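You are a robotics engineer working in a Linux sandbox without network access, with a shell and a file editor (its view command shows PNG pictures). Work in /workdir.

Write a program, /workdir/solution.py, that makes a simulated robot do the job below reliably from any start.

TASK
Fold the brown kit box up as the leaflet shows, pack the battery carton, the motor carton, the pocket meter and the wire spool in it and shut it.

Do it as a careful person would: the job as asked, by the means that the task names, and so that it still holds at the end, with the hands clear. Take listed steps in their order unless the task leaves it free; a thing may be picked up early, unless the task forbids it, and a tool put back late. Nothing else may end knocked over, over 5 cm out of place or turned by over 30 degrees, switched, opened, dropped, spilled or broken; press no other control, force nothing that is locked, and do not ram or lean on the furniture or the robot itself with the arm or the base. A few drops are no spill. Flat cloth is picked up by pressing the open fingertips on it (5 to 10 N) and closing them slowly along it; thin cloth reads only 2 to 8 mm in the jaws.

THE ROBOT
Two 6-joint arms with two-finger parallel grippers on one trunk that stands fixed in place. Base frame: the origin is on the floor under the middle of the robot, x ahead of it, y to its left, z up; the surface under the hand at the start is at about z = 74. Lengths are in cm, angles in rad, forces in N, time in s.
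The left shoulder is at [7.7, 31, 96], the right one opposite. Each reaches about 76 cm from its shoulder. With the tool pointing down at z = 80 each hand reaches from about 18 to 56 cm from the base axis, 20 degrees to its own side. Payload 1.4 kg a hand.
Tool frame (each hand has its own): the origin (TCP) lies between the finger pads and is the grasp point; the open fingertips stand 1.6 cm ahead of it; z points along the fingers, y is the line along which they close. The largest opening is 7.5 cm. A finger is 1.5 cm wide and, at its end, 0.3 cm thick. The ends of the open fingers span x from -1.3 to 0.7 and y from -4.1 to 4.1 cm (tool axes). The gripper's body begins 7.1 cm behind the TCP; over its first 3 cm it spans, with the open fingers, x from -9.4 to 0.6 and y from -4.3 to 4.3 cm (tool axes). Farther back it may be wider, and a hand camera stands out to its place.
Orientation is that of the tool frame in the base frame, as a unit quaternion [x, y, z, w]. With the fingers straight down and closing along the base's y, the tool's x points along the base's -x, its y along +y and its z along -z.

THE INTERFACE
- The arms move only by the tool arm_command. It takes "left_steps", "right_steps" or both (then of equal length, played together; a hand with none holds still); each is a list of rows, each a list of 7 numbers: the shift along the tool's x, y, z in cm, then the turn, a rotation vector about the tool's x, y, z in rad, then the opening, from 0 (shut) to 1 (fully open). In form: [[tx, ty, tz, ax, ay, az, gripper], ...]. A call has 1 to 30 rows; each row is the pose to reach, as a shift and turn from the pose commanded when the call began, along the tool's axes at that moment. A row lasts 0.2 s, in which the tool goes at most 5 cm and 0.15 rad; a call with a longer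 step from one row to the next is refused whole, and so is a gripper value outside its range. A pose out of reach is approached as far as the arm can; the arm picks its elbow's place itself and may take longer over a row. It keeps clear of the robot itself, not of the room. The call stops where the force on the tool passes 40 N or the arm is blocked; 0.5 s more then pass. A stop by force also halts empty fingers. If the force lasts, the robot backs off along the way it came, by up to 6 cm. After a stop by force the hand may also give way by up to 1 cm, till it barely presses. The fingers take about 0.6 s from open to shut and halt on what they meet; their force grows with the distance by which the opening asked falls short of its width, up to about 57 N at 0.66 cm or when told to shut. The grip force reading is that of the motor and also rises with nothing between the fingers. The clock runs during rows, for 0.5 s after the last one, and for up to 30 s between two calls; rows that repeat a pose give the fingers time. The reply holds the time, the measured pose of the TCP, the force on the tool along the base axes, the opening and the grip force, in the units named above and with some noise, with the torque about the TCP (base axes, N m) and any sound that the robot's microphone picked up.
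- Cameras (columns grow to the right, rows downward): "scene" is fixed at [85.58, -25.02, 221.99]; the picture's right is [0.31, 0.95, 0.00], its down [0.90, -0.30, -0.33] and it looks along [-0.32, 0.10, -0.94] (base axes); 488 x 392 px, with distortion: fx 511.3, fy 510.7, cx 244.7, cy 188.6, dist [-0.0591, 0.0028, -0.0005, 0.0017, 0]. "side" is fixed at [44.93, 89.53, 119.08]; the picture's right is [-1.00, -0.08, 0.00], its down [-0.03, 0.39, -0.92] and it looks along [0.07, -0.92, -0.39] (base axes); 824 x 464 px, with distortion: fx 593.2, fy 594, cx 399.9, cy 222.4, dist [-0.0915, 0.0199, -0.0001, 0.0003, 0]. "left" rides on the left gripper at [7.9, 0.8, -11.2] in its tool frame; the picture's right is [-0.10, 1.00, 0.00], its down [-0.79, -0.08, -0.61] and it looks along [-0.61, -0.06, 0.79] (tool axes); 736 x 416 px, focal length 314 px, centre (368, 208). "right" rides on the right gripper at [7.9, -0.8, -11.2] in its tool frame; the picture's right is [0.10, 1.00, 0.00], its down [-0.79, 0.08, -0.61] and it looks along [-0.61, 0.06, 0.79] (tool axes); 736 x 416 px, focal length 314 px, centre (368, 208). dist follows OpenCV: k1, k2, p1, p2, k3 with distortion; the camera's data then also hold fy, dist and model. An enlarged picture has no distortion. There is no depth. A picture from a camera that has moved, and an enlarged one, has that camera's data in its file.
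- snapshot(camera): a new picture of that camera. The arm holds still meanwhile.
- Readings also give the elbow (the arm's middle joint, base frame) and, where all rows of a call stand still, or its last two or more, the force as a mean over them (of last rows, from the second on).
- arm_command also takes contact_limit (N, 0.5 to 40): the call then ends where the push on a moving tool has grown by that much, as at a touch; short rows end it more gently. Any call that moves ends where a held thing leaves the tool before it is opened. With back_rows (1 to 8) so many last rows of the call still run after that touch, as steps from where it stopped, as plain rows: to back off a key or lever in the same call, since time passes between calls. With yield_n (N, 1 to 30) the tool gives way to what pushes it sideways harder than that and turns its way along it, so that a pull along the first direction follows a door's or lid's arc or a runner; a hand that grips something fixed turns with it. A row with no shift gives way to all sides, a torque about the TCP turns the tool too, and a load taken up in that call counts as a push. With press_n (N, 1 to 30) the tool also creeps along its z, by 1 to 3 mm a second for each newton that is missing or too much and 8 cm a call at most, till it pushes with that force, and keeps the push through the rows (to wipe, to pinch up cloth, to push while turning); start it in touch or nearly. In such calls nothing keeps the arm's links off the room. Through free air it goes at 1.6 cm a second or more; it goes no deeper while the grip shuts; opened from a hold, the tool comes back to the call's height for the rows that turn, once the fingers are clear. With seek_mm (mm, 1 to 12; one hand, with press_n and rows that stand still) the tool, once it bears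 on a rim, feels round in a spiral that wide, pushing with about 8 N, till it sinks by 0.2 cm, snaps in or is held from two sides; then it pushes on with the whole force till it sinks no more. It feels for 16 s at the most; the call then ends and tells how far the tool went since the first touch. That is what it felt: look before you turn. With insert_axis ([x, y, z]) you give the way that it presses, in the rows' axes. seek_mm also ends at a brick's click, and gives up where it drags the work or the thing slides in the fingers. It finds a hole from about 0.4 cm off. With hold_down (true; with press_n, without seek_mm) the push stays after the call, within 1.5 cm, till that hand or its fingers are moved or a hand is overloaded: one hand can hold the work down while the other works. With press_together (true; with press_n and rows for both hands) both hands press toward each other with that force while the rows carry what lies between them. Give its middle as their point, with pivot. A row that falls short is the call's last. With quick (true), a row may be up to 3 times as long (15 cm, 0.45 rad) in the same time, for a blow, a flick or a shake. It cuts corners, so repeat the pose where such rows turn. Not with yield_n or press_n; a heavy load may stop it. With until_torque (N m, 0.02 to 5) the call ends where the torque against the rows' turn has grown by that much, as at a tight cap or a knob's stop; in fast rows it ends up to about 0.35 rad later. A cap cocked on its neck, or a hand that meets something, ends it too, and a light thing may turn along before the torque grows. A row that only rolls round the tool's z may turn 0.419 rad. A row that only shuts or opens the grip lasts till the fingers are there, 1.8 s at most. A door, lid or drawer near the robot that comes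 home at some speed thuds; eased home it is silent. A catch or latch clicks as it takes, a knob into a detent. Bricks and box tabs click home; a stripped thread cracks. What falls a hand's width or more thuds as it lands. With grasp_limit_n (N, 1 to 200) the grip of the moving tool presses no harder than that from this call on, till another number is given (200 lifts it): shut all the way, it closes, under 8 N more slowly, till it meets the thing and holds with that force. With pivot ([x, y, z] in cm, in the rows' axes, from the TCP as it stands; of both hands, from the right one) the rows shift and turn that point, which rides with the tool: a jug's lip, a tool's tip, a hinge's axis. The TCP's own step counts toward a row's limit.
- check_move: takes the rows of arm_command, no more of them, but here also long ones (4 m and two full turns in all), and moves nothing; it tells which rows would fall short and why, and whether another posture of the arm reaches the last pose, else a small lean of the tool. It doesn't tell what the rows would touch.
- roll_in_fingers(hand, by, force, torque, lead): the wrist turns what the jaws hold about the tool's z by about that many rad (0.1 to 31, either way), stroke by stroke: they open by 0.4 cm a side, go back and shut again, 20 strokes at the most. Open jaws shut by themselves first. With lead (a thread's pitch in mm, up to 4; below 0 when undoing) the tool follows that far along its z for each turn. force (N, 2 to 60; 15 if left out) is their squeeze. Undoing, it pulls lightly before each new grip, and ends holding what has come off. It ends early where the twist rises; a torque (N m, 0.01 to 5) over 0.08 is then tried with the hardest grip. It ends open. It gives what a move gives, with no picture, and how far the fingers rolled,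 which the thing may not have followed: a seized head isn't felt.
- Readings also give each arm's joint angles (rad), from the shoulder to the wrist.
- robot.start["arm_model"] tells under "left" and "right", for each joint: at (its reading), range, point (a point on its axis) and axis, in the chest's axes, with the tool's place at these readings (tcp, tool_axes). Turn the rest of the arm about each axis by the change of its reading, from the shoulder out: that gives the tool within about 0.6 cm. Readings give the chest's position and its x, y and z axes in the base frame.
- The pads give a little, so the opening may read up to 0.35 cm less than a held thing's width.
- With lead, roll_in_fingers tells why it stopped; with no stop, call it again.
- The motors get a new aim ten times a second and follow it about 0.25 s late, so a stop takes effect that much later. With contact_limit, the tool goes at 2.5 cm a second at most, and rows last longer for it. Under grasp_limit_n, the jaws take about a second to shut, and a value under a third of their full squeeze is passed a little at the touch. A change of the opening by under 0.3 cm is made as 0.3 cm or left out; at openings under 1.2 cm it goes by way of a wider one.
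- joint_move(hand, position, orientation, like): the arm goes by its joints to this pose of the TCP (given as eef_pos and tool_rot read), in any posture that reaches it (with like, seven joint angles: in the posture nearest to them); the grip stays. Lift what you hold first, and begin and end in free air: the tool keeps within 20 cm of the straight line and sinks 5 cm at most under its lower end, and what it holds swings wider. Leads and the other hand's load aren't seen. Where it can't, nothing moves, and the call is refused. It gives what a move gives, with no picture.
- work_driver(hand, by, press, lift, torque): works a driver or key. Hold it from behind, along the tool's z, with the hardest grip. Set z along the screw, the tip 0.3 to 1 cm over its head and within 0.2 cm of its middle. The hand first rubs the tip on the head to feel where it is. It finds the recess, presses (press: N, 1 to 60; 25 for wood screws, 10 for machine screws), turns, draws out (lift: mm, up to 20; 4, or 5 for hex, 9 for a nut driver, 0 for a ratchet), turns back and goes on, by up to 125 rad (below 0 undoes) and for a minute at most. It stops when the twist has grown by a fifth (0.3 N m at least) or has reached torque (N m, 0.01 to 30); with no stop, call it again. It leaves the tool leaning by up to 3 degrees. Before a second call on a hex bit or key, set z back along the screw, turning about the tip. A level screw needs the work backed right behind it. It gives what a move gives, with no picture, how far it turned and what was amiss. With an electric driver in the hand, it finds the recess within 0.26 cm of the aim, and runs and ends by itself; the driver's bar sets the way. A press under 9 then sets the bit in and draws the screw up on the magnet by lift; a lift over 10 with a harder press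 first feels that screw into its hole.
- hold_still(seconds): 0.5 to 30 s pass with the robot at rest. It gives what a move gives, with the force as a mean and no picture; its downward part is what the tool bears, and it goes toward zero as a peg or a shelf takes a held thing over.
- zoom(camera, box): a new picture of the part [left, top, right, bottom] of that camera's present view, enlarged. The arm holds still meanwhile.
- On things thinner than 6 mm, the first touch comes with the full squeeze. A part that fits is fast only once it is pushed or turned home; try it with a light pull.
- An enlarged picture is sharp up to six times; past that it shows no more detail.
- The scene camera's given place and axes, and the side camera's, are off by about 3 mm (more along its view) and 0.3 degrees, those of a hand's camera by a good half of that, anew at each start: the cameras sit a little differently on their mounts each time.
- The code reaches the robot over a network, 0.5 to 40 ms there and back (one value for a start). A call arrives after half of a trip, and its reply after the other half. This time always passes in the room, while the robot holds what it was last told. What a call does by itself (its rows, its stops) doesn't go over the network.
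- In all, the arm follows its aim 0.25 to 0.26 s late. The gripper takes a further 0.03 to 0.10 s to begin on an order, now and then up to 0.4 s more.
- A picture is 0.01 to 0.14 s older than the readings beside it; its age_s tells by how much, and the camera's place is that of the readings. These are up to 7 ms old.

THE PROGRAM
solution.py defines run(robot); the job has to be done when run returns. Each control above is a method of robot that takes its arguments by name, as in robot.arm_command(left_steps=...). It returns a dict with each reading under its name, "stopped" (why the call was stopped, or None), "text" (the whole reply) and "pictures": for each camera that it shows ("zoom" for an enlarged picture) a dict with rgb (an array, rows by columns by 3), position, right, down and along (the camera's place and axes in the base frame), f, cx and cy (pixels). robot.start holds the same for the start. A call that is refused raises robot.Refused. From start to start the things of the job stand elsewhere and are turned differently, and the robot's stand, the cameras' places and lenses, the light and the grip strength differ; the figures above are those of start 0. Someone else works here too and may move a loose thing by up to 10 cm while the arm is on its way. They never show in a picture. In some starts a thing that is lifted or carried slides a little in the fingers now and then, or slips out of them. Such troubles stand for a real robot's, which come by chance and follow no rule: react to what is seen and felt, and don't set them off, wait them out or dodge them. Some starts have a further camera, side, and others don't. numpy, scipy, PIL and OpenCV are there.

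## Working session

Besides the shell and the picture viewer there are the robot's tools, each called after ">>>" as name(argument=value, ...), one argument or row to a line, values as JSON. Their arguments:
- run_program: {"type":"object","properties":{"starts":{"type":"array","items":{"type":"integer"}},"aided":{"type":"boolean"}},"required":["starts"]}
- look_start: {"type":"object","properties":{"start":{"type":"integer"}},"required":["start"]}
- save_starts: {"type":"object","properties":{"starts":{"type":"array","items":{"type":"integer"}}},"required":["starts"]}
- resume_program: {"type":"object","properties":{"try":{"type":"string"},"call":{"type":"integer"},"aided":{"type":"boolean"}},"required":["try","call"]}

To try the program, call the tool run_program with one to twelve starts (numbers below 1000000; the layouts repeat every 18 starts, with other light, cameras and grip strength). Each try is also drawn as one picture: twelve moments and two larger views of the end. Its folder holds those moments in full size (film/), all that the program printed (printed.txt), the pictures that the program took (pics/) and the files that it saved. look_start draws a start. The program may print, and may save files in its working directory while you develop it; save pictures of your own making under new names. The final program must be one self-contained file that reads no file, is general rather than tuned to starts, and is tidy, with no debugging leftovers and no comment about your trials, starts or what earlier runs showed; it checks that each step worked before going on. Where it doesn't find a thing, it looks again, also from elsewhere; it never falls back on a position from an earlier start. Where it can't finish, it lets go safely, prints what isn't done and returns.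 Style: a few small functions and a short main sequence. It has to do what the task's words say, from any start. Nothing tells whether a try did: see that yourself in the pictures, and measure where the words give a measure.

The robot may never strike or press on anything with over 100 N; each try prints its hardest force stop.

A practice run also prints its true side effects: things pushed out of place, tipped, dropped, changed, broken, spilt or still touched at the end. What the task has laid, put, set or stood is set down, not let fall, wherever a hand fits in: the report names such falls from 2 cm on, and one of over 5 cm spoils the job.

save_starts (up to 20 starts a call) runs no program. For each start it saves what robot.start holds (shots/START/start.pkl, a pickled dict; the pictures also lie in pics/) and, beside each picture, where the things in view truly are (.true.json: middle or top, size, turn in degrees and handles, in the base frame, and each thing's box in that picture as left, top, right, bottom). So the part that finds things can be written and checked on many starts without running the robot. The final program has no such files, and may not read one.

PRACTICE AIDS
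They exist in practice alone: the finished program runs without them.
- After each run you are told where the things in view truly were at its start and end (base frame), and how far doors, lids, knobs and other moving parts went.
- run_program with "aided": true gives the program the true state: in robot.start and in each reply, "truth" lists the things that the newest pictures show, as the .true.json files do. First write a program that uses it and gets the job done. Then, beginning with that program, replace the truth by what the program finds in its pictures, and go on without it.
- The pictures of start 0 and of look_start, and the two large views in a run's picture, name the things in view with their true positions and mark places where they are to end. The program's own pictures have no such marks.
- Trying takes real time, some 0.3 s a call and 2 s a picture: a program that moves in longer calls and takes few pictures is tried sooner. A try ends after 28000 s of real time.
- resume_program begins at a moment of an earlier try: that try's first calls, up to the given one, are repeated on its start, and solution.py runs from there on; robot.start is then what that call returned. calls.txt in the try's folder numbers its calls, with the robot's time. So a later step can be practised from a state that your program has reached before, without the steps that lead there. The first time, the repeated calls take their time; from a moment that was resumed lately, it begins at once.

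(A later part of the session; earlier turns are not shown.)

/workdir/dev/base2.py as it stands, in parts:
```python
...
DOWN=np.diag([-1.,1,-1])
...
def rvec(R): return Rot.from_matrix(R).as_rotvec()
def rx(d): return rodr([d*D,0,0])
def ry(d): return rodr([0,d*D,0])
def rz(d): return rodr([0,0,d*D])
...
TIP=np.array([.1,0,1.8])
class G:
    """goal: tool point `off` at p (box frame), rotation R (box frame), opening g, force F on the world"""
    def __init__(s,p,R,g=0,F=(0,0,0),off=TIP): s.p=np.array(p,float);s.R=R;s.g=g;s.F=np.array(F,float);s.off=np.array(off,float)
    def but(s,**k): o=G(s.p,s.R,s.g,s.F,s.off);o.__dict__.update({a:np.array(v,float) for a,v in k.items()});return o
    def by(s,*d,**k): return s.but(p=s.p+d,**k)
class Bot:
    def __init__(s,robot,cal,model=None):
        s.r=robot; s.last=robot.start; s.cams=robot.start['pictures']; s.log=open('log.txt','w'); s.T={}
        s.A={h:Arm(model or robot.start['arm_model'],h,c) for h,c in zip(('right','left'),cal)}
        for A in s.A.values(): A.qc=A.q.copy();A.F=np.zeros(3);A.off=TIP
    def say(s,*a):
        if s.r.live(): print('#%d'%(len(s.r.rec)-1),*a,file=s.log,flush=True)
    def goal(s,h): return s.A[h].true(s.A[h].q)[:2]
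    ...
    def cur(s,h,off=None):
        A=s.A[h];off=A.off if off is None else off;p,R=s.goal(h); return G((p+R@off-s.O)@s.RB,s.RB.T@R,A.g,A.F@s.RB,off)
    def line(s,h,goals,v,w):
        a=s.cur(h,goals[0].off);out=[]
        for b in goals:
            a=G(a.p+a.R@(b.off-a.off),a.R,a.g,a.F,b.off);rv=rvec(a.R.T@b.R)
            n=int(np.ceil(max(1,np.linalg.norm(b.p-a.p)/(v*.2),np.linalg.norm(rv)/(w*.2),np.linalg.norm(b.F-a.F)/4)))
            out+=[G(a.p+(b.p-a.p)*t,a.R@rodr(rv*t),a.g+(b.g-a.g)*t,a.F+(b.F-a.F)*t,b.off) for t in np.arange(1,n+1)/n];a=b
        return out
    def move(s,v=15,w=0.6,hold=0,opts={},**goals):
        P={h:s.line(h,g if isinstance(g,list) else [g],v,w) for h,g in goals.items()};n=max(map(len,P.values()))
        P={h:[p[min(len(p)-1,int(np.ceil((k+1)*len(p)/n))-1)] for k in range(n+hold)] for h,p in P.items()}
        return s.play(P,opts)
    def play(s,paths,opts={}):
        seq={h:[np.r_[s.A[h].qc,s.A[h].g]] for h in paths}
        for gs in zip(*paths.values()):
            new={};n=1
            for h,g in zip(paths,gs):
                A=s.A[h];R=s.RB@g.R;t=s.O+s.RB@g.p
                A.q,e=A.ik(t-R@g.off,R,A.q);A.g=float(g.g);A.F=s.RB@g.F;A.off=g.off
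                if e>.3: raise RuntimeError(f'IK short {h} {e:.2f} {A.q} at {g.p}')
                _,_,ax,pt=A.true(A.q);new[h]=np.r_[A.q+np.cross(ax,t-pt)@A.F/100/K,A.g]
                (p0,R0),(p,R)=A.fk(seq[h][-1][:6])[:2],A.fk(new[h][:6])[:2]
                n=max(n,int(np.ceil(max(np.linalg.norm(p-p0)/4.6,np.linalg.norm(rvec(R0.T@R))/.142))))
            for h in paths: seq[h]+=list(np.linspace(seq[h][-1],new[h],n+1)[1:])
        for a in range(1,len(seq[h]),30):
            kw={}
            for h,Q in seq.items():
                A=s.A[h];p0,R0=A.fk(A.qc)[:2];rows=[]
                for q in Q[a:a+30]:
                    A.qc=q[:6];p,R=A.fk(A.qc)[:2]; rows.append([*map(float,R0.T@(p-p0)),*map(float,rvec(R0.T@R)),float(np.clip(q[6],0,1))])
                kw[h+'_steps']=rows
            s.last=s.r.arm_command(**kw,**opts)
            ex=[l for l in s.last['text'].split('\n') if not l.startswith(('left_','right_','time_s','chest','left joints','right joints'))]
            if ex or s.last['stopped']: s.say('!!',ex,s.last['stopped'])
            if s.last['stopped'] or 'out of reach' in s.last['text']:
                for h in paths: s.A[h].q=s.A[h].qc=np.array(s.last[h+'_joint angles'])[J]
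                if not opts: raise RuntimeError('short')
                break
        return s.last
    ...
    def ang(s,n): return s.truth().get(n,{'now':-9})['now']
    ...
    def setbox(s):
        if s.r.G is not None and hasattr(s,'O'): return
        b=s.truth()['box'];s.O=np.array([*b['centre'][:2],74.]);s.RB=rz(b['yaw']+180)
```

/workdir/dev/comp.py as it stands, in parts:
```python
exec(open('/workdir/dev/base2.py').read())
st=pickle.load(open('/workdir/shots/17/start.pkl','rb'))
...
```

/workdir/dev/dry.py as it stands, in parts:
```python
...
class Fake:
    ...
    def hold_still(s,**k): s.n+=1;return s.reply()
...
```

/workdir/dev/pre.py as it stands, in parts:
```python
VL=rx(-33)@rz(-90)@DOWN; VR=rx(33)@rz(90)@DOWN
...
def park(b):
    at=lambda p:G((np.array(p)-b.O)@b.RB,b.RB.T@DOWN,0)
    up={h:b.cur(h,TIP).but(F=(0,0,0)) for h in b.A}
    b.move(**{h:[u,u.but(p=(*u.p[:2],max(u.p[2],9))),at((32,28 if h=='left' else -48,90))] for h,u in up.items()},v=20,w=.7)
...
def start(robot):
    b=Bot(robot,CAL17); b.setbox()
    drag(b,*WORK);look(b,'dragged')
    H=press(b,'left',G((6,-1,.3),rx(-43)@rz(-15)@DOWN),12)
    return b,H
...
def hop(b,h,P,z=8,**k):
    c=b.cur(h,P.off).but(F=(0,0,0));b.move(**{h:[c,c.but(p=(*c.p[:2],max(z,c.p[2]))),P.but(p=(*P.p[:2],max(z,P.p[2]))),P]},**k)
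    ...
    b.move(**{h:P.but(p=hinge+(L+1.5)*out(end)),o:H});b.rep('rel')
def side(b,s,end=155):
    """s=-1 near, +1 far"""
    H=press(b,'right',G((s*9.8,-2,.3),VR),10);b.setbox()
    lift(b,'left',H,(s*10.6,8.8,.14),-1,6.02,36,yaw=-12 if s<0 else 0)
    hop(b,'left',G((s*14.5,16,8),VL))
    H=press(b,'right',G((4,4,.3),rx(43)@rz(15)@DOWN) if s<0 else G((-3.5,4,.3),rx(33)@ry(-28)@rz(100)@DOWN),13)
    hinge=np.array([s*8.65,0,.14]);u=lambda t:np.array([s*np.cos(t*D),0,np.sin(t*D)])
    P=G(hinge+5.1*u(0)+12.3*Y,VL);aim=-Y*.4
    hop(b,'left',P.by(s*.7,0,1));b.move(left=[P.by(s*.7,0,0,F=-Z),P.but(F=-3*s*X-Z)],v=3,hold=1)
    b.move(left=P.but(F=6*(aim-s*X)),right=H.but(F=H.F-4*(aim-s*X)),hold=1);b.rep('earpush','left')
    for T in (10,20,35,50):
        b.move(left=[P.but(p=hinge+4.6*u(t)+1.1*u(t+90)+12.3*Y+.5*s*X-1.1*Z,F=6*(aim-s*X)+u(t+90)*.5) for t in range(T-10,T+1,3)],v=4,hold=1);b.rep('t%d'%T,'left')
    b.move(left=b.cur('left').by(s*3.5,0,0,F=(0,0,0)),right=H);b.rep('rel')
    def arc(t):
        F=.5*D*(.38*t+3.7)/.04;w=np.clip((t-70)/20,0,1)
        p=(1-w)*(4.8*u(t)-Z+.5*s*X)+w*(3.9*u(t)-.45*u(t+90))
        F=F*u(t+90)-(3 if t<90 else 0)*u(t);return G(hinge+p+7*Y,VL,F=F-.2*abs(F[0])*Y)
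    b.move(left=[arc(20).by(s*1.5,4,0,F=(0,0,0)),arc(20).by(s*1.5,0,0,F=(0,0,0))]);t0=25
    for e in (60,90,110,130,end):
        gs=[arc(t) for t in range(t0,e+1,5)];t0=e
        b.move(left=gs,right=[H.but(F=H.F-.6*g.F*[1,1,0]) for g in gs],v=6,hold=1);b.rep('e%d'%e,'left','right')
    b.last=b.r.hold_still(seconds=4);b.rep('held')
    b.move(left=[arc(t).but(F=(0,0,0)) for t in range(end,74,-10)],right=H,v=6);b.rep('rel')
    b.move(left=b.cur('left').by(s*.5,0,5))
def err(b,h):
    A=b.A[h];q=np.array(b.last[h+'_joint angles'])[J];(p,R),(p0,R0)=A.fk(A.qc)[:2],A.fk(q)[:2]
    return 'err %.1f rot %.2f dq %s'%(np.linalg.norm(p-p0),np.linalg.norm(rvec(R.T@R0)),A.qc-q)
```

```bash
cd /workdir; python3 - <<'E'
s=open('dev/base2.py').read()
s=s.replace("def __init__(s,p,R,g=0,F=(0,0,0),off=TIP): s.p=np.array(p,float);s.R=R;s.g=g;s.F=np.array(F,float);s.off=np.array(off,float)",
"def __init__(s,p,R,g=0,F=(0,0,0),off=TIP,M=(0,0,0)): s.p=np.array(p,float);s.R=R;s.g=g;s.F=np.array(F,float);s.off=np.array(off,float);s.M=np.array(M,float)")
s=s.replace("o=G(s.p,s.R,s.g,s.F,s.off);o.__dict__","o=G(s.p,s.R,s.g,s.F,s.off,s.M);o.__dict__")
s=s.replace("A.F=np.zeros(3);A.off=TIP","A.F=np.zeros(3);A.M=np.zeros(3);A.off=TIP")
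s=s.replace("return G((p+R@off-s.O)@s.RB,s.RB.T@R,A.g,A.F@s.RB,off)","return G((p+R@off-s.O)@s.RB,s.RB.T@R,A.g,A.F@s.RB,off,(A.M+np.cross(R@(A.off-off),A.F))@s.RB)")
s=s.replace("a=G(a.p+a.R@(b.off-a.off),a.R,a.g,a.F,b.off);","d=a.R@(b.off-a.off);a=G(a.p+d,a.R,a.g,a.F,b.off,a.M-np.cross(d,a.F));")
s=s.replace("a.F+(b.F-a.F)*t,b.off) for","a.F+(b.F-a.F)*t,b.off,a.M+(b.M-a.M)*t) for")
s=s.replace("A.F=s.RB@g.F;A.off=g.off","A.F=s.RB@g.F;A.M=s.RB@g.M;A.off=g.off")
s=s.replace("A.q+np.cross(ax,t-pt)@A.F/100/K","A.q+(np.cross(ax,t-pt)@A.F+ax@A.M)/100/K")
s=s.replace("'left joints','right joints')","'left joints','right joints','stops so far')")
open('dev/base2.py','w').write(s)
s=open('dev/pre.py').read()
s=s.replace(".but(F=(0,0,0))",".but(F=(0,0,0),M=(0,0,0))")
s=s[:s.index("def side(")]+s[s.index("def err("):]
s+='''
def grip(b,h): return 'gap%.2f f%.1f'%(b.last[h+'_finger_gap'],b.last[h+'_finger_force'])
def rote(b,h): return 'r%.1f,%.1f,%.1f'%tuple(rvec(b.pose(h)[1]@b.goal(h)[1].T)@b.RB/D)
def Mh(t): return 90*D*min(t,.41*t+8.6)
'''
open('dev/pre.py','w').write(s)
E
cat > dev/h1.py <<'E'
def main(robot):
    b,H=start(robot)
    hop(b,'left',G((0,22,10),VL));h='right';s=1
    R0=rx(0)@rz(90)@DOWN;y=-3
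    def pose(t,a,P,Hh,mid=0):
        pi=np.array([s*(8.65-a),y,.28]);po=np.array([s*(8.65+4.8*np.cos(t*D)),y,4.8*np.sin(t*D)]);d=po-pi;gap=np.linalg.norm(d)
        V=(Mh(t)/4.8-Hh*np.sin(t*D))/np.cos(t*D)-mid
        return G(pi,ry(-s*np.arctan2(d[2],abs(d[0]))/D)@R0,gap/7.5,(0,0,V-P),(.1,s*gap/2,1.8),np.cross(d,[-s*Hh,0,V]))
    def rep(tag): b.rep(tag+' '+grip(b,h)+' '+rote(b,h),h)
    for P,Hh in((18,10),(24,14)):
        A=pose(0,2.65,0,0).by(s*.65,0,0);hop(b,h,A.by(0,0,1));b.move(right=[A.but(F=-2*Z,off=A.off*[1,0,1],p=A.p+s*3.7*X),pose(0,2.65,7,0,7).by(s*.65,0,0)],v=4,hold=1);rep('down')
        b.move(right=pose(0,2,7,0,7),hold=3);rep('close')
        b.move(right=pose(0,2,P,0,4),hold=1);rep('press')
        b.move(right=pose(0,2,P,Hh,2).but(g=6.4/7.5),hold=3);rep('squeeze')
        for t in(5,10,15,20,25,30,35):
            g=pose(t,2,P,Hh);b.move(right=g.but(g=g.g-.08),hold=2,opts=dict(grasp_limit_n=Hh));rep('t%d'%t)
        b.move(right=g.but(g=1,M=(0,0,0),F=-10*Z),hold=2);b.move(right=A.by(0,0,3));rep('rel')
        if b.ang('left side')>4: break
E
./mk h1 17 020 12
```

```text
L finger [39. 11. 96.  1.] R wrist [47. -3. 91.  3.]
arm-arm min 12.5 at call 26; calls under: []
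plateL min 12.1 at call 11; calls under: []
plateR min 11.0 at call 1; calls under: []
tableL min -4.1 at call 12; calls under: [12 13]
tableR min -7.1 at call 31; calls under: [ 2  3  4  5 15 16 17 18 19 20 21 22]
```

>>> resume_program(
  try="020_start17",
  call=12,
  aided=true,
)

```text
start 17: the program ran to its end; ended at 27 s after 1 calls; force stops 0; side effects: none; picture: runs/033_start17/film.png
truly, at the start (base frame, cm): brown kit box middle [40.8, 5.0, 74.1], turned -178.0 degrees; battery carton middle [63.6, 24.4, 74.8], turned -121.0 degrees; brown kit box inside top [40.9, 4.9, 74.3], turned -178.0 degrees; motor carton middle [29.4, 28.1, 75.1], turned -89.0 degrees; pocket meter middle [60.7, 7.6, 75.0], turned 176.0 degrees; wire spool middle [37.8, 31.6, 75.0], turned 59.0 degrees; brown kit box right back ear middle [30.1, -6.8, 74.1], turned to 0.0 degrees (shut 90.0, open 0.0); brown kit box right side middle [29.8, 4.7, 74.1], turned to 0.0 degrees (shut 90.0, open 0.0); brown kit box right front ear middle [29.5, 16.5, 74.1], turned to -0.0 degrees (shut 90.0, open 0.0); brown kit box inner wall middle [40.4, 22.0, 74.1], turned to 0.0 degrees (shut 90.0, open 0.0); brown kit box wall top middle [40.5, 19.3, 74.1], turned to -0.0 degrees (shut 90.0, open 0.0); brown kit box front wall middle [40.5, 16.6, 74.1], turned to -0.0 degrees (shut 90.0, open 0.0); brown kit box back wall middle [41.2, -6.5, 74.1], turned to -0.0 degrees (shut 90.0, open 0.0); brown kit box right lid wing middle [31.4, -18.2, 74.1], turned to 0.0 degrees (shut 90.0, open 0.0); brown kit box lid middle [41.5, -17.6, 74.1], turned to 0.0 degrees (shut 90.0, open 0.0); brown kit box left front ear middle [51.6, 17.1, 74.1], turned to -0.0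 degrees (shut 90.0, open 0.0)
truly, at the end (base frame, cm): brown kit box middle [40.3, -3.6, 74.1], turned -179.0 degrees; battery carton middle [63.6, 24.4, 74.8], turned -121.0 degrees; brown kit box inside top [40.3, -3.8, 74.3], turned -179.0 degrees; motor carton middle [29.4, 28.1, 75.1], turned -89.0 degrees; pocket meter middle [60.7, 7.6, 75.0], turned 176.0 degrees; wire spool middle [37.8, 31.6, 75.0], turned 59.0 degrees; brown kit box inner wall middle [40.0, 13.4, 74.2], turned to -0.0 degrees (shut 90.0, open 0.0); brown kit box wall top middle [40.0, 10.7, 74.2], turned to 0.0 degrees (shut 90.0, open 0.0); brown kit box front wall middle [40.1, 8.0, 74.2], turned to 0.3 degrees (shut 90.0, open 0.0); brown kit box left front ear middle [51.1, 8.3, 74.2], turned to -0.0 degrees (shut 90.0, open 0.0); brown kit box right front ear middle [29.0, 7.9, 74.2], turned to -0.0 degrees (shut 90.0, open 0.0); brown kit box lid flap middle [40.9, -36.8, 74.1], turned to -0.0 degrees (shut 90.0, open 0.0); brown kit box right lid wing middle [30.7, -26.8, 74.2], turned to 0.1 degrees (shut 90.0, open 0.0); brown kit box left side middle [51.4, -3.4, 74.2], turned to 0.2 degrees (shut 90.0, open 0.0); brown kit box right side middle [29.2, -3.8, 74.2], turned to 0.2 degrees (shut 90.0, open 0.0); brown kit box lid middle [40.7, -26.2, 74.1], turned to -0.0 degrees (shut 90.0, open 0.0)
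truly, parts that move: brown kit box right back ear turns from 90 (shut) to 0 (open) degrees: 0 at the start, 0 to 0.2 on the way, 0.2 at the end; brown kit box right side turns from 90 (shut) to 0 (open) degrees: 0 at the start, 0 to 0.2 on the way, 0.2 at the end; brown kit box right front ear turns from 90 (shut) to 0 (open) degrees: -0 at the start, -0 to -0 on the way, -0 at the end; brown kit box inner wall turns from 90 (shut) to 0 (open) degrees: 0 at the start, 0 to 0 on the way, -0 at the end; brown kit box wall top turns from 90 (shut) to 0 (open) degrees: -0 at the start, -0 to -0 on the way, 0 at the end; brown kit box front wall turns from 90 (shut) to 0 (open) degrees: -0 at the start, -0 to 0.3 on the way, 0.3 at the end; brown kit box back wall turns from 90 (shut) to 0 (open) degrees: -0 at the start, -0 to -0 on the way, 0 at the end; brown kit box right lid wing turns from 90 (shut) to 0 (open) degrees: 0 at the start, 0 to 0.1 on the way, 0.1 at the end
ERR IK short right 1.09 [ 0.49  1.25  0.42  1.52  1.52 -1.  ] at [ 5.53 -5.68  8.57]
```

```bash
cd /workdir; ./L
```

```text
/workdir/runs/033_start17
ERR IK short right 1.09 [ 0.49  1.25  0.42  1.52  1.52 -1.  ] at [ 5.53 -5.68  8.57]
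```

```bash
cd /workdir; sed -i 's/R0=rx(0)@rz(90)/R0=rx(15)@rz(90)/; s/(.1,s\*gap\/2,1.8)/(.4,s*gap\/2,1.8)/; s/hop(b,h,A.by(0,0,1))/hop(b,h,A.by(0,0,1),z=4)/' dev/h1.py; ./mk h1 17 020 12 | head -1
```

```text
L finger [ 39.  20. 102.   1.] R wrist [ 44.   2. 104.   3.]
```

>>> resume_program(
  try="020_start17",
  call=12,
  aided=true,
)

```text
start 17: the program ran to its end; ended at 67 s after 29 calls; force stops 0; side effects: none; picture: runs/034_start17/film.png
truly, at the start (base frame, cm): brown kit box middle [40.8, 5.0, 74.1], turned -178.0 degrees; battery carton middle [63.6, 24.4, 74.8], turned -121.0 degrees; brown kit box inside top [40.9, 4.9, 74.3], turned -178.0 degrees; motor carton middle [29.4, 28.1, 75.1], turned -89.0 degrees; pocket meter middle [60.7, 7.6, 75.0], turned 176.0 degrees; wire spool middle [37.8, 31.6, 75.0], turned 59.0 degrees; brown kit box right back ear middle [30.1, -6.8, 74.1], turned to 0.0 degrees (shut 90.0, open 0.0); brown kit box right side middle [29.8, 4.7, 74.1], turned to 0.0 degrees (shut 90.0, open 0.0); brown kit box right front ear middle [29.5, 16.5, 74.1], turned to -0.0 degrees (shut 90.0, open 0.0); brown kit box inner wall middle [40.4, 22.0, 74.1], turned to 0.0 degrees (shut 90.0, open 0.0); brown kit box wall top middle [40.5, 19.3, 74.1], turned to -0.0 degrees (shut 90.0, open 0.0); brown kit box front wall middle [40.5, 16.6, 74.1], turned to -0.0 degrees (shut 90.0, open 0.0); brown kit box back wall middle [41.2, -6.5, 74.1], turned to -0.0 degrees (shut 90.0, open 0.0); brown kit box right lid wing middle [31.4, -18.2, 74.1], turned to 0.0 degrees (shut 90.0, open 0.0); brown kit box lid middle [41.5, -17.6, 74.1], turned to 0.0 degrees (shut 90.0, open 0.0); brown kit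 box left front ear middle [51.6, 17.1, 74.1], turned to -0.0 degrees (shut 90.0, open 0.0)
truly, at the end (base frame, cm): brown kit box middle [40.0, -3.6, 74.1], turned -179.0 degrees; battery carton middle [63.6, 24.4, 74.8], turned -121.0 degrees; brown kit box inside top [40.0, -3.8, 74.3], turned -179.0 degrees; motor carton middle [29.4, 28.1, 75.1], turned -89.0 degrees; pocket meter middle [60.7, 7.6, 75.0], turned 176.0 degrees; wire spool middle [37.8, 31.6, 75.0], turned 59.0 degrees; brown kit box left side middle [51.1, -3.4, 74.2], turned to 0.1 degrees (shut 90.0, open 0.0); brown kit box left back ear middle [51.3, -14.9, 74.2], turned to 0.2 degrees (shut 90.0, open 0.0); brown kit box inner wall middle [39.6, 13.4, 74.2], turned to -0.0 degrees (shut 90.0, open 0.0); brown kit box wall top middle [39.7, 10.7, 74.2], turned to -0.0 degrees (shut 90.0, open 0.0); brown kit box back wall middle [40.3, -15.2, 74.1], turned to -0.0 degrees (shut 90.0, open 0.0); brown kit box left front ear middle [50.8, 8.4, 74.2], turned to 0.0 degrees (shut 90.0, open 0.0); brown kit box front wall middle [39.7, 8.0, 74.2], turned to 0.2 degrees (shut 90.0, open 0.0); brown kit box right front ear middle [28.7, 7.9, 74.2], turned to 0.1 degrees (shut 90.0, open 0.0); brown kit box left lid wing middle [50.6, -26.3, 74.2], turned to 0.1 degrees (shut 90.0, open 0.0); brown kit box right side middle [28.9, -3.9, 74.2], turned to 0.2 degrees (shut 90.0, open 0.0)
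truly, parts that move: brown kit box right back ear turns from 90 (shut) to 0 (open) degrees: 0 at the start, 0 to 0.2 on the way, 0.2 at the end; brown kit box right side turns from 90 (shut) to 0 (open) degrees: 0 at the start, 0 to 0.2 on the way, 0.2 at the end; brown kit box right front ear turns from 90 (shut) to 0 (open) degrees: -0 at the start, -0 to 0.1 on the way, 0.1 at the end; brown kit box inner wall turns from 90 (shut) to 0 (open) degrees: 0 at the start, 0 to 0 on the way, -0 at the end; brown kit box wall top turns from 90 (shut) to 0 (open) degrees: -0 at the start, -0 to -0 on the way, -0 at the end; brown kit box front wall turns from 90 (shut) to 0 (open) degrees: -0 at the start, -0 to 0.3 on the way, 0.2 at the end; brown kit box back wall turns from 90 (shut) to 0 (open) degrees: -0 at the start, -0 to 0.2 on the way, -0 at the end; brown kit box right lid wing turns from 90 (shut) to 0 (open) degrees: 0 at the start, 0 to 0.1 on the way, 0.1 at the end
```

```bash
cd /workdir; ./L
```

```text
/workdir/runs/034_start17
#15 down gap7.42 f0.0 r-1.1,0.3,0.2  |r 6.4,-3.4,0.19 e-0.2,-0.4,-0.1 F-1,-1,14
#16 close gap6.96 f7.9 r-0.8,-0.2,0.1  |r 6.8,-3.3,0.10 e0.1,-0.3,-0.2 F3,1,13
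#17 press gap6.96 f8.5 r-1.0,-0.5,0.3  |r 6.8,-3.3,0.06 e0.2,-0.3,-0.2 F1,0,22
#18 squeeze gap6.40 f2.1 r-0.9,-1.0,0.4 LS=1 |r 7.0,-3.3,-0.01 e0.3,-0.3,-0.3 F0,1,20
#19 t5 gap6.27 f9.9 r-0.0,-0.5,0.4 LS=5 |r 7.0,-3.2,0.11 e0.3,-0.2,-0.2 F2,0,17
#20 t10 gap6.24 f7.9 r-0.5,-0.5,0.3 LS=10 |r 7.0,-3.3,0.12 e0.4,-0.3,-0.2 F2,-1,15
#21 t15 gap6.11 f0.1 r-0.6,-0.7,0.2  |r 7.0,-3.2,0.14 e0.3,-0.2,-0.1 F-0,0,15
#22 t20 gap6.07 f0.1 r-0.8,-0.9,0.0  |r 7.1,-3.3,0.18 e0.4,-0.3,-0.1 F1,0,16
#23 t25 gap6.07 f0.1 r-1.0,-0.7,-0.1  |r 7.0,-3.3,0.13 e0.3,-0.3,-0.2 F1,0,15
#24 t30 gap6.07 f0.0 r-0.9,-0.9,-0.0  |r 7.0,-3.3,0.11 e0.3,-0.3,-0.2 F-0,-0,15
#25 t35 gap5.71 f0.0 r-0.8,-0.5,-0.1  |r 6.9,-3.4,0.02 e0.2,-0.4,-0.3 F1,-0,14
#27 rel gap7.49 f0.1 r-0.1,-0.7,0.0  B-0.5,0.0,-0.0 y1 t0 |r 6.8,-2.9,3.74 e0.1,0.1,0.5 F-13,-6,0
#29 down gap7.46 f0.0 r-1.1,0.5,0.3  B-0.5,0.0,-0.0 y1 t0 |r 6.3,-3.3,0.13 e-0.4,-0.3,-0.2 F-0,1,15
#30 close gap6.90 f0.5 r-0.7,-0.1,0.3  B-0.3,0.0,-0.0 y1 t0 |r 6.6,-3.3,0.09 e-0.0,-0.3,-0.2 F2,1,13
#31 press gap6.90 f0.1 r-1.4,-0.2,0.4  B-0.3,0.0,-0.0 y1 t0 |r 6.6,-3.5,-0.14 e-0.1,-0.5,-0.4 F0,0,27
#32 squeeze gap6.67 f9.1 r-1.3,-0.4,0.3  B-0.2,0.0,-0.0 y1 t0 |r 6.7,-3.4,-0.03 e0.1,-0.4,-0.3 F-3,-1,25
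#33 t5 gap6.60 f12.8 r-0.3,0.1,0.4 LS=4 B-0.2,0.0,-0.0 y1 t0 |r 6.7,-3.3,0.03 e0.0,-0.3,-0.2 F0,0,23
#34 t10 gap6.57 f12.0 r-0.2,0.0,0.5 LS=10 B-0.2,0.0,-0.0 y1 t0 |r 6.6,-3.2,0.12 e-0.0,-0.2,-0.2 F2,-0,22
#35 t15 gap6.01 f0.0 r-0.4,0.6,0.3  B-0.2,0.0,-0.0 y1 t0 |r 6.4,-3.3,-0.04 e-0.3,-0.3,-0.3 F-4,-3,22
#36 t20 gap6.01 f0.0 r-0.5,0.2,0.2  B-0.2,0.0,-0.0 y1 t0 |r 6.4,-3.4,0.04 e-0.3,-0.4,-0.2 F-1,-0,23
#37 t25 gap5.97 f0.0 r-0.9,0.4,0.2  B-0.2,0.0,-0.0 y1 t0 |r 6.3,-3.4,-0.07 e-0.4,-0.4,-0.3 F-1,-1,24
#38 t30 gap5.97 f0.1 r-0.9,1.0,0.1  B-0.2,0.0,-0.0 y1 t0 |r 6.2,-3.6,-0.14 e-0.5,-0.6,-0.4 F2,1,23
#39 t35 gap5.97 f0.1 r-1.2,1.0,-0.0  B-0.2,0.0,-0.0 y1 t0 |r 6.1,-3.6,-0.18 e-0.6,-0.6,-0.5 F-1,-0,23
#41 rel gap7.49 f0.0 r0.1,-0.6,0.0  B-0.3,0.0,-0.0 y1 t0 |r 6.8,-2.9,3.53 e0.2,0.1,0.3 F-11,-4,1
```

```bash
cd /workdir; cat > dev/h2.py <<'E'
def main(robot):
    b,H=start(robot)
    hop(b,'left',G((0,22,10),VL));h='right';s=1;y=-3
    def pose(t,a,P,Hh,mid=0):
        pi=np.array([s*(8.65-a),y,.28]);po=np.array([s*(8.65+4.8*np.cos(t*D)),y,4.8*np.sin(t*D)]);d=po-pi;gap=np.linalg.norm(d)
        V=(Mh(t)/4.8-Hh*np.sin(t*D))/np.cos(t*D)-mid
        return G(pi,ry(-s*np.arctan2(d[2],abs(d[0]))/D)@R0,gap/7.5,(0,0,V-P),(.4,s*gap/2,1.8),np.cross(d,[-s*Hh,0,V]))
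    def rep(tag): b.rep(tag+' '+grip(b,h)+' '+rote(b,h),h)
    for P,Hh,tl in((26,18,15),(26,24,15),(30,20,5),(26,16,30)):
        R0=rx(tl)@rz(90)@DOWN;b.say(P,Hh,tl)
        A=pose(0,2.65,0,0).by(s*.65,0,0);hop(b,h,A.by(0,0,1),z=4);b.move(right=[A.but(F=-2*Z,off=A.off*[1,0,1],p=A.p+s*3.7*X),pose(0,2.65,7,0,7).by(s*.65,0,0)],v=4,hold=1)
        b.move(right=pose(0,2,7,0,7).but(g=6.6/7.5),hold=3,opts=dict(grasp_limit_n=Hh));rep('close')
        b.move(right=pose(0,2,P,0,3).but(g=6.6/7.5),hold=1)
        b.move(right=pose(0,2,P,12,2).but(g=5.6/7.5),hold=5);rep('squeeze')
        for t in(8,13,18,24,30,36):
            g=pose(t,2,P,12);b.move(right=g.but(g=5.6/7.5 if t<20 else 5.2/7.5),hold=1);rep('t%d'%t)
            if b.ang('left side')<2 and b.r.G is None: break
        b.move(right=g.but(g=1,M=(0,0,0),F=-10*Z),hold=2);b.move(right=A.by(0,0,3));rep('rel')
        if b.ang('left side')>4: break
E
./mk h2 17 020 12 | head -1
```

```text
L finger [39. 11. 96.  1.] R wrist [47. -4. 91.  3.]
```

>>> resume_program(
  try="020_start17",
  call=12,
  aided=true,
)

```text
start 17: the program ran to its end; ended at 77 s after 34 calls; force stops 0; side effects: none; picture: runs/035_start17/film.png
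truly, at the start (base frame, cm): brown kit box middle [40.8, 5.0, 74.1], turned -178.0 degrees; battery carton middle [63.6, 24.4, 74.8], turned -121.0 degrees; brown kit box inside top [40.9, 4.9, 74.3], turned -178.0 degrees; motor carton middle [29.4, 28.1, 75.1], turned -89.0 degrees; pocket meter middle [60.7, 7.6, 75.0], turned 176.0 degrees; wire spool middle [37.8, 31.6, 75.0], turned 59.0 degrees; brown kit box right back ear middle [30.1, -6.8, 74.1], turned to 0.0 degrees (shut 90.0, open 0.0); brown kit box right side middle [29.8, 4.7, 74.1], turned to 0.0 degrees (shut 90.0, open 0.0); brown kit box right front ear middle [29.5, 16.5, 74.1], turned to -0.0 degrees (shut 90.0, open 0.0); brown kit box inner wall middle [40.4, 22.0, 74.1], turned to 0.0 degrees (shut 90.0, open 0.0); brown kit box wall top middle [40.5, 19.3, 74.1], turned to -0.0 degrees (shut 90.0, open 0.0); brown kit box front wall middle [40.5, 16.6, 74.1], turned to -0.0 degrees (shut 90.0, open 0.0); brown kit box back wall middle [41.2, -6.5, 74.1], turned to -0.0 degrees (shut 90.0, open 0.0); brown kit box right lid wing middle [31.4, -18.2, 74.1], turned to 0.0 degrees (shut 90.0, open 0.0); brown kit box lid middle [41.5, -17.6, 74.1], turned to 0.0 degrees (shut 90.0, open 0.0); brown kit box left front ear middle [51.6, 17.1, 74.1], turned to -0.0 degrees (shut 90.0, open 0.0)
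truly, at the end (base frame, cm): brown kit box middle [39.3, -3.5, 74.1], turned -178.0 degrees; battery carton middle [63.6, 24.4, 74.8], turned -121.0 degrees; brown kit box inside top [39.3, -3.7, 74.3], turned -178.0 degrees; motor carton middle [29.4, 28.1, 75.1], turned -89.0 degrees; pocket meter middle [60.7, 7.6, 75.0], turned 176.0 degrees; wire spool middle [37.8, 31.6, 75.0], turned 59.0 degrees; brown kit box left side middle [50.3, -3.2, 74.6], turned to 10.6 degrees (shut 90.0, open 0.0); brown kit box left back ear middle [50.6, -14.7, 74.6], turned to 0.2 degrees (shut 90.0, open 0.0); brown kit box inner wall middle [38.7, 13.5, 74.2], turned to -0.0 degrees (shut 90.0, open 0.0); brown kit box wall top middle [38.8, 10.8, 74.2], turned to -0.0 degrees (shut 90.0, open 0.0); brown kit box left front ear middle [49.9, 8.6, 74.6], turned to -0.0 degrees (shut 90.0, open 0.0); brown kit box front wall middle [38.9, 8.1, 74.2], turned to 0.1 degrees (shut 90.0, open 0.0); brown kit box back wall middle [39.6, -15.1, 74.2], turned to 0.0 degrees (shut 90.0, open 0.0); brown kit box right front ear middle [27.9, 7.9, 74.2], turned to 0.1 degrees (shut 90.0, open 0.0); brown kit box left lid wing middle [50.1, -26.1, 74.2], turned to 0.2 degrees (shut 90.0, open 0.0); brown kit box right side middle [28.2, -3.9, 74.2], turned to 0.2 degrees (shut 90.0, open 0.0)
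truly, parts that move: brown kit box right back ear turns from 90 (shut) to 0 (open) degrees: 0 at the start, 0 to 0.2 on the way, 0.2 at the end; brown kit box right side turns from 90 (shut) to 0 (open) degrees: 0 at the start, 0 to 0.2 on the way, 0.2 at the end; brown kit box right front ear turns from 90 (shut) to 0 (open) degrees: -0 at the start, -0 to 0.1 on the way, 0.1 at the end; brown kit box inner wall turns from 90 (shut) to 0 (open) degrees: 0 at the start, 0 to 0 on the way, -0 at the end; brown kit box wall top turns from 90 (shut) to 0 (open) degrees: -0 at the start, -0 to -0 on the way, -0 at the end; brown kit box front wall turns from 90 (shut) to 0 (open) degrees: -0 at the start, -0 to 0.4 on the way, 0.1 at the end; brown kit box back wall turns from 90 (shut) to 0 (open) degrees: -0 at the start, -0 to 0.2 on the way, 0 at the end; brown kit box right lid wing turns from 90 (shut) to 0 (open) degrees: 0 at the start, 0 to 0.1 on the way, 0.1 at the end
```

```bash
cd /workdir; ./L
```

```text
/workdir/runs/035_start17
#13 26 18 15
#16 close gap6.60 f1.0 r-0.3,-0.3,-0.0  |r 6.8,-3.3,0.13 e0.2,-0.3,-0.1 F2,1,13
#18 squeeze gap6.57 f15.9 r-0.8,-0.2,0.1  |r 6.7,-3.3,-0.07 e0.1,-0.3,-0.3 F-2,-1,27
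#19 t8 gap6.53 f14.4 r-0.5,-0.3,0.0 LS=8 |r 6.8,-3.3,0.01 e0.2,-0.3,-0.3 F-1,-2,24
#20 t13 gap6.14 f10.7 r-0.5,-0.5,0.0 LS=13 |r 7.0,-3.3,0.07 e0.3,-0.3,-0.2 F-0,-0,22
#21 t18 gap5.61 f0.0 r-0.5,-0.4,-0.1  |r 7.0,-3.4,-0.03 e0.4,-0.4,-0.3 F-1,-1,23
#23 rel gap7.49 f0.1 r-0.3,-0.4,0.0  B-0.2,0.0,-0.0 y1 t0 |r 6.6,-3.0,3.34 e-0.1,0.0,0.1 F-3,-2,1
#23 26 24 15
#26 close gap6.63 f5.6 r-0.5,-0.4,0.3 LS=1 |r 6.8,-3.2,0.12 e0.1,-0.2,-0.2 F2,1,14
#28 squeeze gap5.74 f8.9 r-0.8,-1.1,0.2 LS=2 |r 7.1,-3.3,-0.07 e0.5,-0.3,-0.3 F-1,-1,27
#29 t8 gap5.71 f7.9 r-0.4,-0.9,0.3 LS=9 |r 7.1,-3.2,0.03 e0.5,-0.2,-0.3 F1,-0,23
#30 t13 gap5.68 f6.4 r-0.3,-0.9,0.3 LS=13 |r 7.1,-3.2,0.01 e0.5,-0.2,-0.3 F0,0,23
#31 t18 gap5.54 f0.0 r-0.8,-0.9,0.2 LS=1 |r 7.0,-3.3,-0.08 e0.4,-0.3,-0.4 F-1,1,22
#33 rel gap7.49 f0.1 r-0.2,-0.3,0.1 LS=1 B-0.3,0.0,-0.0 y1 t0 |r 6.6,-2.9,3.30 e-0.0,0.1,0.0 F10,4,-1
#33 30 20 5
#36 close gap6.77 f7.1 r0.1,-0.3,-0.2 LS=1 |r 6.8,-3.1,0.12 e0.2,-0.1,-0.2 F-1,0,13
#38 squeeze gap6.73 f16.2 r-1.0,-0.0,-0.2 LS=1 |r 6.7,-3.3,-0.19 e0.0,-0.3,-0.5 F-4,-1,30
#39 t8 gap6.70 f17.0 r-0.5,0.3,-0.1 LS=9 |r 6.5,-3.3,-0.11 e-0.1,-0.3,-0.4 F0,1,28
#40 t13 gap6.67 f16.0 r-0.9,0.3,-0.3 LS=14 |r 6.5,-3.5,-0.13 e-0.1,-0.5,-0.4 F4,2,26
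#41 t18 gap6.60 f16.0 r-0.6,0.5,-0.3 LS=19 |r 6.5,-3.4,-0.09 e-0.1,-0.4,-0.4 F-3,-3,27
#42 t24 gap6.44 f13.4 r-0.7,0.3,-0.3 LS=25 |r 6.5,-3.5,-0.19 e-0.2,-0.5,-0.5 F-1,-1,27
#43 t30 gap5.87 f8.7 r-1.0,-0.1,-0.4 LS=30 |r 6.7,-3.5,-0.30 e0.0,-0.5,-0.6 F-2,-2,26
#44 t36 gap5.25 f4.9 r-0.9,-0.3,-0.4 LS=33 |r 6.9,-3.6,-0.42 e0.2,-0.6,-0.7 F-0,-1,25
#46 rel gap7.49 f0.0 r-0.1,0.1,-0.0 LS=11 B-1.0,0.1,-0.0 y2 t0 |r 6.4,-3.0,3.45 e-0.2,0.0,0.2 F-3,-1,2
```

```bash
cd /workdir; cat > dev/h3.py <<'E'
def side(b,h,s,y,k,top):
    m=1 if h=='right' else -1;name='left side' if s>0 else 'right side'
    def jaw(f,gap,a,P,M=0,shut=None):
        R=ry(-s*f)@rx(m*(5+k*max(f-10,0)))@rz(m*90)@DOWN
        return G((s*(8.65-a),y,.28),R,(gap if shut is None else shut)/7.5,-P*Z,(.4,s*m*gap/2,1.8),-s*M*Y)
    def go(tag,g,lim=None,hold=1,**k):
        b.move(**{h:g},hold=hold,opts=dict(grasp_limit_n=lim) if lim else {},**k);b.rep(tag+' '+grip(b,h)+' '+rote(b,h),h)
    hop(b,h,jaw(-2,7.5,1.6,0).by(0,0,1),z=4)
    go('down',[jaw(-2,7.5,1.6,2,-7),jaw(-2,7.5,1.6,16,-55)],v=4)
    go('close',jaw(-2,6.4,1.6,22,-35,4.4),14,4)
    go('lift',[jaw(-2,6.4,1.6,26,-10,4.4),jaw(7,6.3,1.5,26,18,4.4)],w=.2)
    go('corner',jaw(10,4.9,.1,26,22,4.2),22,4)
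    go('f20',jaw(20,4.8,0,26,28,4),26,w=.3)
    go('f40',jaw(40,4.8,0,22,40,4),w=.4,hold=5)
    f=40
    for n in range(3):
        gap=b.last[h+'_finger_gap']
        go('open',[jaw(f,gap,0,12,0),jaw(f,6,0,8),jaw(0,6,0,8)])
        go('shut',[jaw(0,6,0,20),jaw(0,3,0,20,0,0)],30,5);gap=b.last[h+'_finger_gap']
        for f in(20,40,top):
            t=f+np.arccos(np.clip((gap-.2)/4.8,0,1))/D
            go('f%d'%f,jaw(f,gap,0,18,Mh(t),0),45,w=.4);gap=b.last[h+'_finger_gap']
        b.last=b.r.hold_still(seconds=3 if gap<1 else .5);b.rep('held',h)
        if gap<1: break
    go('back',jaw(0,gap,0,8,0,0));go('open',jaw(0,3,0,3));go('up',jaw(0,3,0,0).by(0,0,5.5))
def main(robot):
    b,H=start(robot)
    hop(b,'left',G((0,22,10),VL))
    side(b,'right',1,-3,.2,56)
    b.setbox()
    side(b,'right',-1,6,.7,56)
E
./mk h3 17 020 12
```

```text
L body [35. 13. 97.  2.] R wrist [34.  7. 96.  3.]
arm-arm min 0.8 at call 45; calls under: [30 45]
plateL min 12.1 at call 11; calls under: []
plateR min 3.5 at call 38; calls under: []
tableL min -4.1 at call 12; calls under: [12 13]
tableR min -7.6 at call 25; calls under: [ 2  3  4  5 15 16 17 18 19 20 21 22]
```

```bash
cd /workdir; sed -i "s/G((0,22,10),VL)/G((-3,33,12),VL)/" dev/h3.py; ./mk h3 17 020 12 | head -2
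```

```text
L finger [34. 23. 97.  1.] R wrist [33.  8. 97.  3.]
arm-arm min 11.0 at call 30; calls under: []
```

>>> resume_program(
  try="020_start17",
  call=12,
  aided=true,
)

```text
start 17: the program ran to its end; ended at 27 s after 1 calls; force stops 0; side effects: none; picture: runs/036_start17/film.png
truly, at the start (base frame, cm): brown kit box middle [40.8, 5.0, 74.1], turned -178.0 degrees; battery carton middle [63.6, 24.4, 74.8], turned -121.0 degrees; brown kit box inside top [40.9, 4.9, 74.3], turned -178.0 degrees; motor carton middle [29.4, 28.1, 75.1], turned -89.0 degrees; pocket meter middle [60.7, 7.6, 75.0], turned 176.0 degrees; wire spool middle [37.8, 31.6, 75.0], turned 59.0 degrees; brown kit box right back ear middle [30.1, -6.8, 74.1], turned to 0.0 degrees (shut 90.0, open 0.0); brown kit box right side middle [29.8, 4.7, 74.1], turned to 0.0 degrees (shut 90.0, open 0.0); brown kit box right front ear middle [29.5, 16.5, 74.1], turned to -0.0 degrees (shut 90.0, open 0.0); brown kit box inner wall middle [40.4, 22.0, 74.1], turned to 0.0 degrees (shut 90.0, open 0.0); brown kit box wall top middle [40.5, 19.3, 74.1], turned to -0.0 degrees (shut 90.0, open 0.0); brown kit box front wall middle [40.5, 16.6, 74.1], turned to -0.0 degrees (shut 90.0, open 0.0); brown kit box back wall middle [41.2, -6.5, 74.1], turned to -0.0 degrees (shut 90.0, open 0.0); brown kit box right lid wing middle [31.4, -18.2, 74.1], turned to 0.0 degrees (shut 90.0, open 0.0); brown kit box lid middle [41.5, -17.6, 74.1], turned to 0.0 degrees (shut 90.0, open 0.0); brown kit box left front ear middle [51.6, 17.1, 74.1], turned to -0.0 degrees (shut 90.0, open 0.0)
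truly, at the end (base frame, cm): brown kit box middle [40.3, -3.6, 74.1], turned -179.0 degrees; battery carton middle [63.6, 24.4, 74.8], turned -121.0 degrees; brown kit box inside top [40.3, -3.8, 74.3], turned -179.0 degrees; motor carton middle [29.4, 28.1, 75.1], turned -89.0 degrees; pocket meter middle [60.7, 7.6, 75.0], turned 176.0 degrees; wire spool middle [37.8, 31.6, 75.0], turned 59.0 degrees; brown kit box inner wall middle [40.0, 13.4, 74.2], turned to -0.0 degrees (shut 90.0, open 0.0); brown kit box lid flap middle [40.9, -36.8, 74.1], turned to -0.0 degrees (shut 90.0, open 0.0); brown kit box wall top middle [40.0, 10.7, 74.2], turned to 0.0 degrees (shut 90.0, open 0.0); brown kit box front wall middle [40.1, 8.0, 74.2], turned to 0.3 degrees (shut 90.0, open 0.0); brown kit box right front ear middle [29.0, 7.9, 74.2], turned to -0.0 degrees (shut 90.0, open 0.0); brown kit box right lid wing middle [30.7, -26.8, 74.2], turned to 0.1 degrees (shut 90.0, open 0.0); brown kit box lid middle [40.7, -26.2, 74.1], turned to -0.0 degrees (shut 90.0, open 0.0); brown kit box left front ear middle [51.1, 8.3, 74.2], turned to -0.0 degrees (shut 90.0, open 0.0); brown kit box left lid wing middle [50.8, -26.4, 74.2], turned to 0.1 degrees (shut 90.0, open 0.0); brown kit box right back ear middle [29.5, -15.3, 74.2], turned to 0.2 degrees (shut 90.0, open 0.0)
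truly, parts that move: brown kit box right back ear turns from 90 (shut) to 0 (open) degrees: 0 at the start, 0 to 0.2 on the way, 0.2 at the end; brown kit box right side turns from 90 (shut) to 0 (open) degrees: 0 at the start, 0 to 0.2 on the way, 0.2 at the end; brown kit box right front ear turns from 90 (shut) to 0 (open) degrees: -0 at the start, -0 to -0 on the way, -0 at the end; brown kit box inner wall turns from 90 (shut) to 0 (open) degrees: 0 at the start, 0 to 0 on the way, -0 at the end; brown kit box wall top turns from 90 (shut) to 0 (open) degrees: -0 at the start, -0 to -0 on the way, 0 at the end; brown kit box front wall turns from 90 (shut) to 0 (open) degrees: -0 at the start, -0 to 0.3 on the way, 0.3 at the end; brown kit box back wall turns from 90 (shut) to 0 (open) degrees: -0 at the start, -0 to -0 on the way, 0 at the end; brown kit box right lid wing turns from 90 (shut) to 0 (open) degrees: 0 at the start, 0 to 0.1 on the way, 0.1 at the end
ERR IK short right 0.38 [ 0.51  1.47  0.13  1.52  1.44 -1.09] at [ 7.05 -3.    4.  ]
```

```bash
cd /workdir; ./L
```

```text
/workdir/runs/036_start17
ERR IK short right 0.38 [ 0.51  1.47  0.13  1.52  1.44 -1.09] at [ 7.05 -3.    4.  ]
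```

```bash
cd /workdir; sed -i "s/    drag(b,\*WORK);look(b,'dragged')/    drag(b,*WORK);look(b,'dragged')\n    if b.r.G is not None: b.O=np.array([40.3,-3.6,74]);b.RB=rz(1)/" dev/pre.py
sed -i "s/hop(b,h,jaw(-2,7.5,1.6,0).by(0,0,1),z=4)/hop(b,h,jaw(10 if s>0 else 0,7.5,1.6,0).by(0,0,1.5),z=7 if s<0 else 3);b.move(**{h:jaw(-2,7.5,1.6,0).by(0,0,.8)})/; s/side(b,'right',1,-3,/side(b,'right',1,-6,/" dev/h3.py; ./mk h3 17 020 12 | head -3
```

```text
    ~~~~~~^^^^^^^^^^^^^^^^^^^^^^^^^^^^^^^^^^^^^^^^^^^^^^^^^^^^^^^^^^^^^^^^^^^
  File "/workdir/solution.py", line 77, in move
    return s.play(P,opts)
```

```bash
cd /workdir; sed -i 's/| tail -8/| grep -v "^ " | tail -8/' mk; ./mk h3 17 020 12 | tail -3; tail -3 tmp/log.txt
```

```text
tableR min -8.0 at call 26; calls under: [ 2  3  4  5 16 17 18 19 20 21 22 23]
Traceback (most recent call last):
RuntimeError: IK short right 0.84 [ 0.54  1.45  0.72  1.52  0.5  -1.01] at [-8.65  6.    0.28]
#41 f20 gap0.00 f0.1 r-3.8,2.3,0.9  B0.7,8.6,-0.0 y2 t0 |r -10.0,3.9,-4.55 e-1.4,-2.1,-4.8 F-0,-1,-1
#42 !! [''] None
#42 f40 gap0.00 f0.1 r-5.9,-3.1,2.9  B0.7,8.6,-0.0 y2 t0 |r -8.7,3.3,-5.97 e-0.1,-2.7,-6.3 F-0,-1,-1
```

```bash
cd /workdir; sed -i "s/side(b,'right',-1,6,.7,56)/side(b,'right',-1,6,.85,52)/" dev/h3.py; sed -i "s/'stops so far'))\]/'stops so far')) and l]/" dev/base2.py; ./mk h3 17 020 12 | tail -3
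```

```text
plateR min 4.7 at call 40; calls under: []
tableL min -3.9 at call 12; calls under: [12 13]
tableR min -8.0 at call 26; calls under: [ 2  3  4  5 16 17 18 19 20 21 22 23]
```

>>> resume_program(
  try="020_start17",
  call=12,
  aided=true,
)

```text
start 17: the program ran to its end; ended at 44 s after 9 calls; force stops 0; side effects: kit box is still touched; picture: runs/037_start17/film.png
truly, at the start (base frame, cm): brown kit box middle [40.8, 5.0, 74.1], turned -178.0 degrees; battery carton middle [63.6, 24.4, 74.8], turned -121.0 degrees; brown kit box inside top [40.9, 4.9, 74.3], turned -178.0 degrees; motor carton middle [29.4, 28.1, 75.1], turned -89.0 degrees; pocket meter middle [60.7, 7.6, 75.0], turned 176.0 degrees; wire spool middle [37.8, 31.6, 75.0], turned 59.0 degrees; brown kit box right back ear middle [30.1, -6.8, 74.1], turned to 0.0 degrees (shut 90.0, open 0.0); brown kit box right side middle [29.8, 4.7, 74.1], turned to 0.0 degrees (shut 90.0, open 0.0); brown kit box right front ear middle [29.5, 16.5, 74.1], turned to -0.0 degrees (shut 90.0, open 0.0); brown kit box inner wall middle [40.4, 22.0, 74.1], turned to 0.0 degrees (shut 90.0, open 0.0); brown kit box wall top middle [40.5, 19.3, 74.1], turned to -0.0 degrees (shut 90.0, open 0.0); brown kit box front wall middle [40.5, 16.6, 74.1], turned to -0.0 degrees (shut 90.0, open 0.0); brown kit box back wall middle [41.2, -6.5, 74.1], turned to -0.0 degrees (shut 90.0, open 0.0); brown kit box right lid wing middle [31.4, -18.2, 74.1], turned to 0.0 degrees (shut 90.0, open 0.0); brown kit box lid middle [41.5, -17.6, 74.1], turned to 0.0 degrees (shut 90.0, open 0.0); brown kit box left front ear middle [51.6, 17.1, 74.1], turned to -0.0 degrees (shut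 90.0, open 0.0)
truly, at the end (base frame, cm): brown kit box middle [40.3, -3.6, 74.1], turned -179.0 degrees; battery carton middle [63.6, 24.4, 74.8], turned -121.0 degrees; brown kit box inside top [40.3, -3.7, 74.3], turned -179.0 degrees; motor carton middle [29.4, 28.1, 75.1], turned -89.0 degrees; pocket meter middle [60.7, 7.6, 75.0], turned 176.0 degrees; wire spool middle [37.8, 31.6, 75.0], turned 59.0 degrees; brown kit box left back ear middle [51.6, -14.9, 74.3], turned to 0.2 degrees (shut 90.0, open 0.0); brown kit box left side middle [51.4, -3.4, 74.3], turned to 2.7 degrees (shut 90.0, open 0.0); brown kit box back wall middle [40.5, -15.1, 74.2], turned to 0.2 degrees (shut 90.0, open 0.0); brown kit box left lid wing middle [50.8, -26.3, 74.2], turned to 0.1 degrees (shut 90.0, open 0.0); brown kit box left front ear middle [51.1, 8.4, 74.3], turned to -0.0 degrees (shut 90.0, open 0.0); brown kit box lid middle [40.7, -26.2, 74.2], turned to -0.2 degrees (shut 90.0, open 0.0); brown kit box front wall middle [40.1, 8.0, 74.2], turned to 0.3 degrees (shut 90.0, open 0.0); brown kit box right back ear middle [29.5, -15.3, 74.2], turned to 0.2 degrees (shut 90.0, open 0.0); brown kit box right side middle [29.2, -3.8, 74.2], turned to 0.2 degrees (shut 90.0, open 0.0); brown kit box inner wall middle [40.0, 13.4, 74.2], turned to -0.0 degrees (shut 90.0, open 0.0)
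truly, parts that move: brown kit box right back ear turns from 90 (shut) to 0 (open) degrees: 0 at the start, 0 to 0.2 on the way, 0.2 at the end; brown kit box right side turns from 90 (shut) to 0 (open) degrees: 0 at the start, 0 to 0.2 on the way, 0.2 at the end; brown kit box right front ear turns from 90 (shut) to 0 (open) degrees: -0 at the start, -0 to -0 on the way, -0 at the end; brown kit box inner wall turns from 90 (shut) to 0 (open) degrees: 0 at the start, 0 to 0 on the way, -0 at the end; brown kit box wall top turns from 90 (shut) to 0 (open) degrees: -0 at the start, -0 to -0 on the way, 0 at the end; brown kit box front wall turns from 90 (shut) to 0 (open) degrees: -0 at the start, -0 to 0.3 on the way, 0.3 at the end; brown kit box back wall turns from 90 (shut) to 0 (open) degrees: -0 at the start, -0 to 0.3 on the way, 0.2 at the end; brown kit box right lid wing turns from 90 (shut) to 0 (open) degrees: 0 at the start, 0 to 0.1 on the way, 0.1 at the end
ERR short
```

```bash
cd /workdir; ./L
```

```text
/workdir/runs/037_start17
#16 down gap7.46 f0.1 r-0.3,0.5,-0.3  |r 6.7,-6.0,0.09 e-0.3,0.0,-0.2 F-1,0,16
#17 close gap6.90 f14.7 r0.1,-0.2,0.0 LS=1 B0.2,-0.0,-0.0 y1 t0 |r 7.1,-5.9,0.03 e0.1,0.1,-0.2 F3,1,21
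#18 lift gap6.86 f11.0 r0.3,0.6,0.2 LS=13 B0.2,-0.0,-0.0 y1 t0 |r 7.0,-5.9,0.04 e-0.2,0.1,-0.2 F1,0,25
#19 corner gap5.71 f9.9 r0.2,1.0,-0.2 LS=16 B0.2,-0.0,-0.0 y1 t0 |r 8.1,-6.1,-0.01 e-0.4,-0.1,-0.3 F4,0,22
#20 f20 gap4.06 f0.2 r-0.3,1.3,-0.4 LS=3 |r 8.1,-6.1,-0.22 e-0.5,-0.1,-0.5 F-1,0,25
#21 !! ['stopped in row 10 (right hand): the arm was blocked (hand on something outside); the commanded pose is now the measured one'] stopped in row 10 (right hand): the arm was blocked (hand on something outside); the commanded pose is now the measured one
ERR short
```

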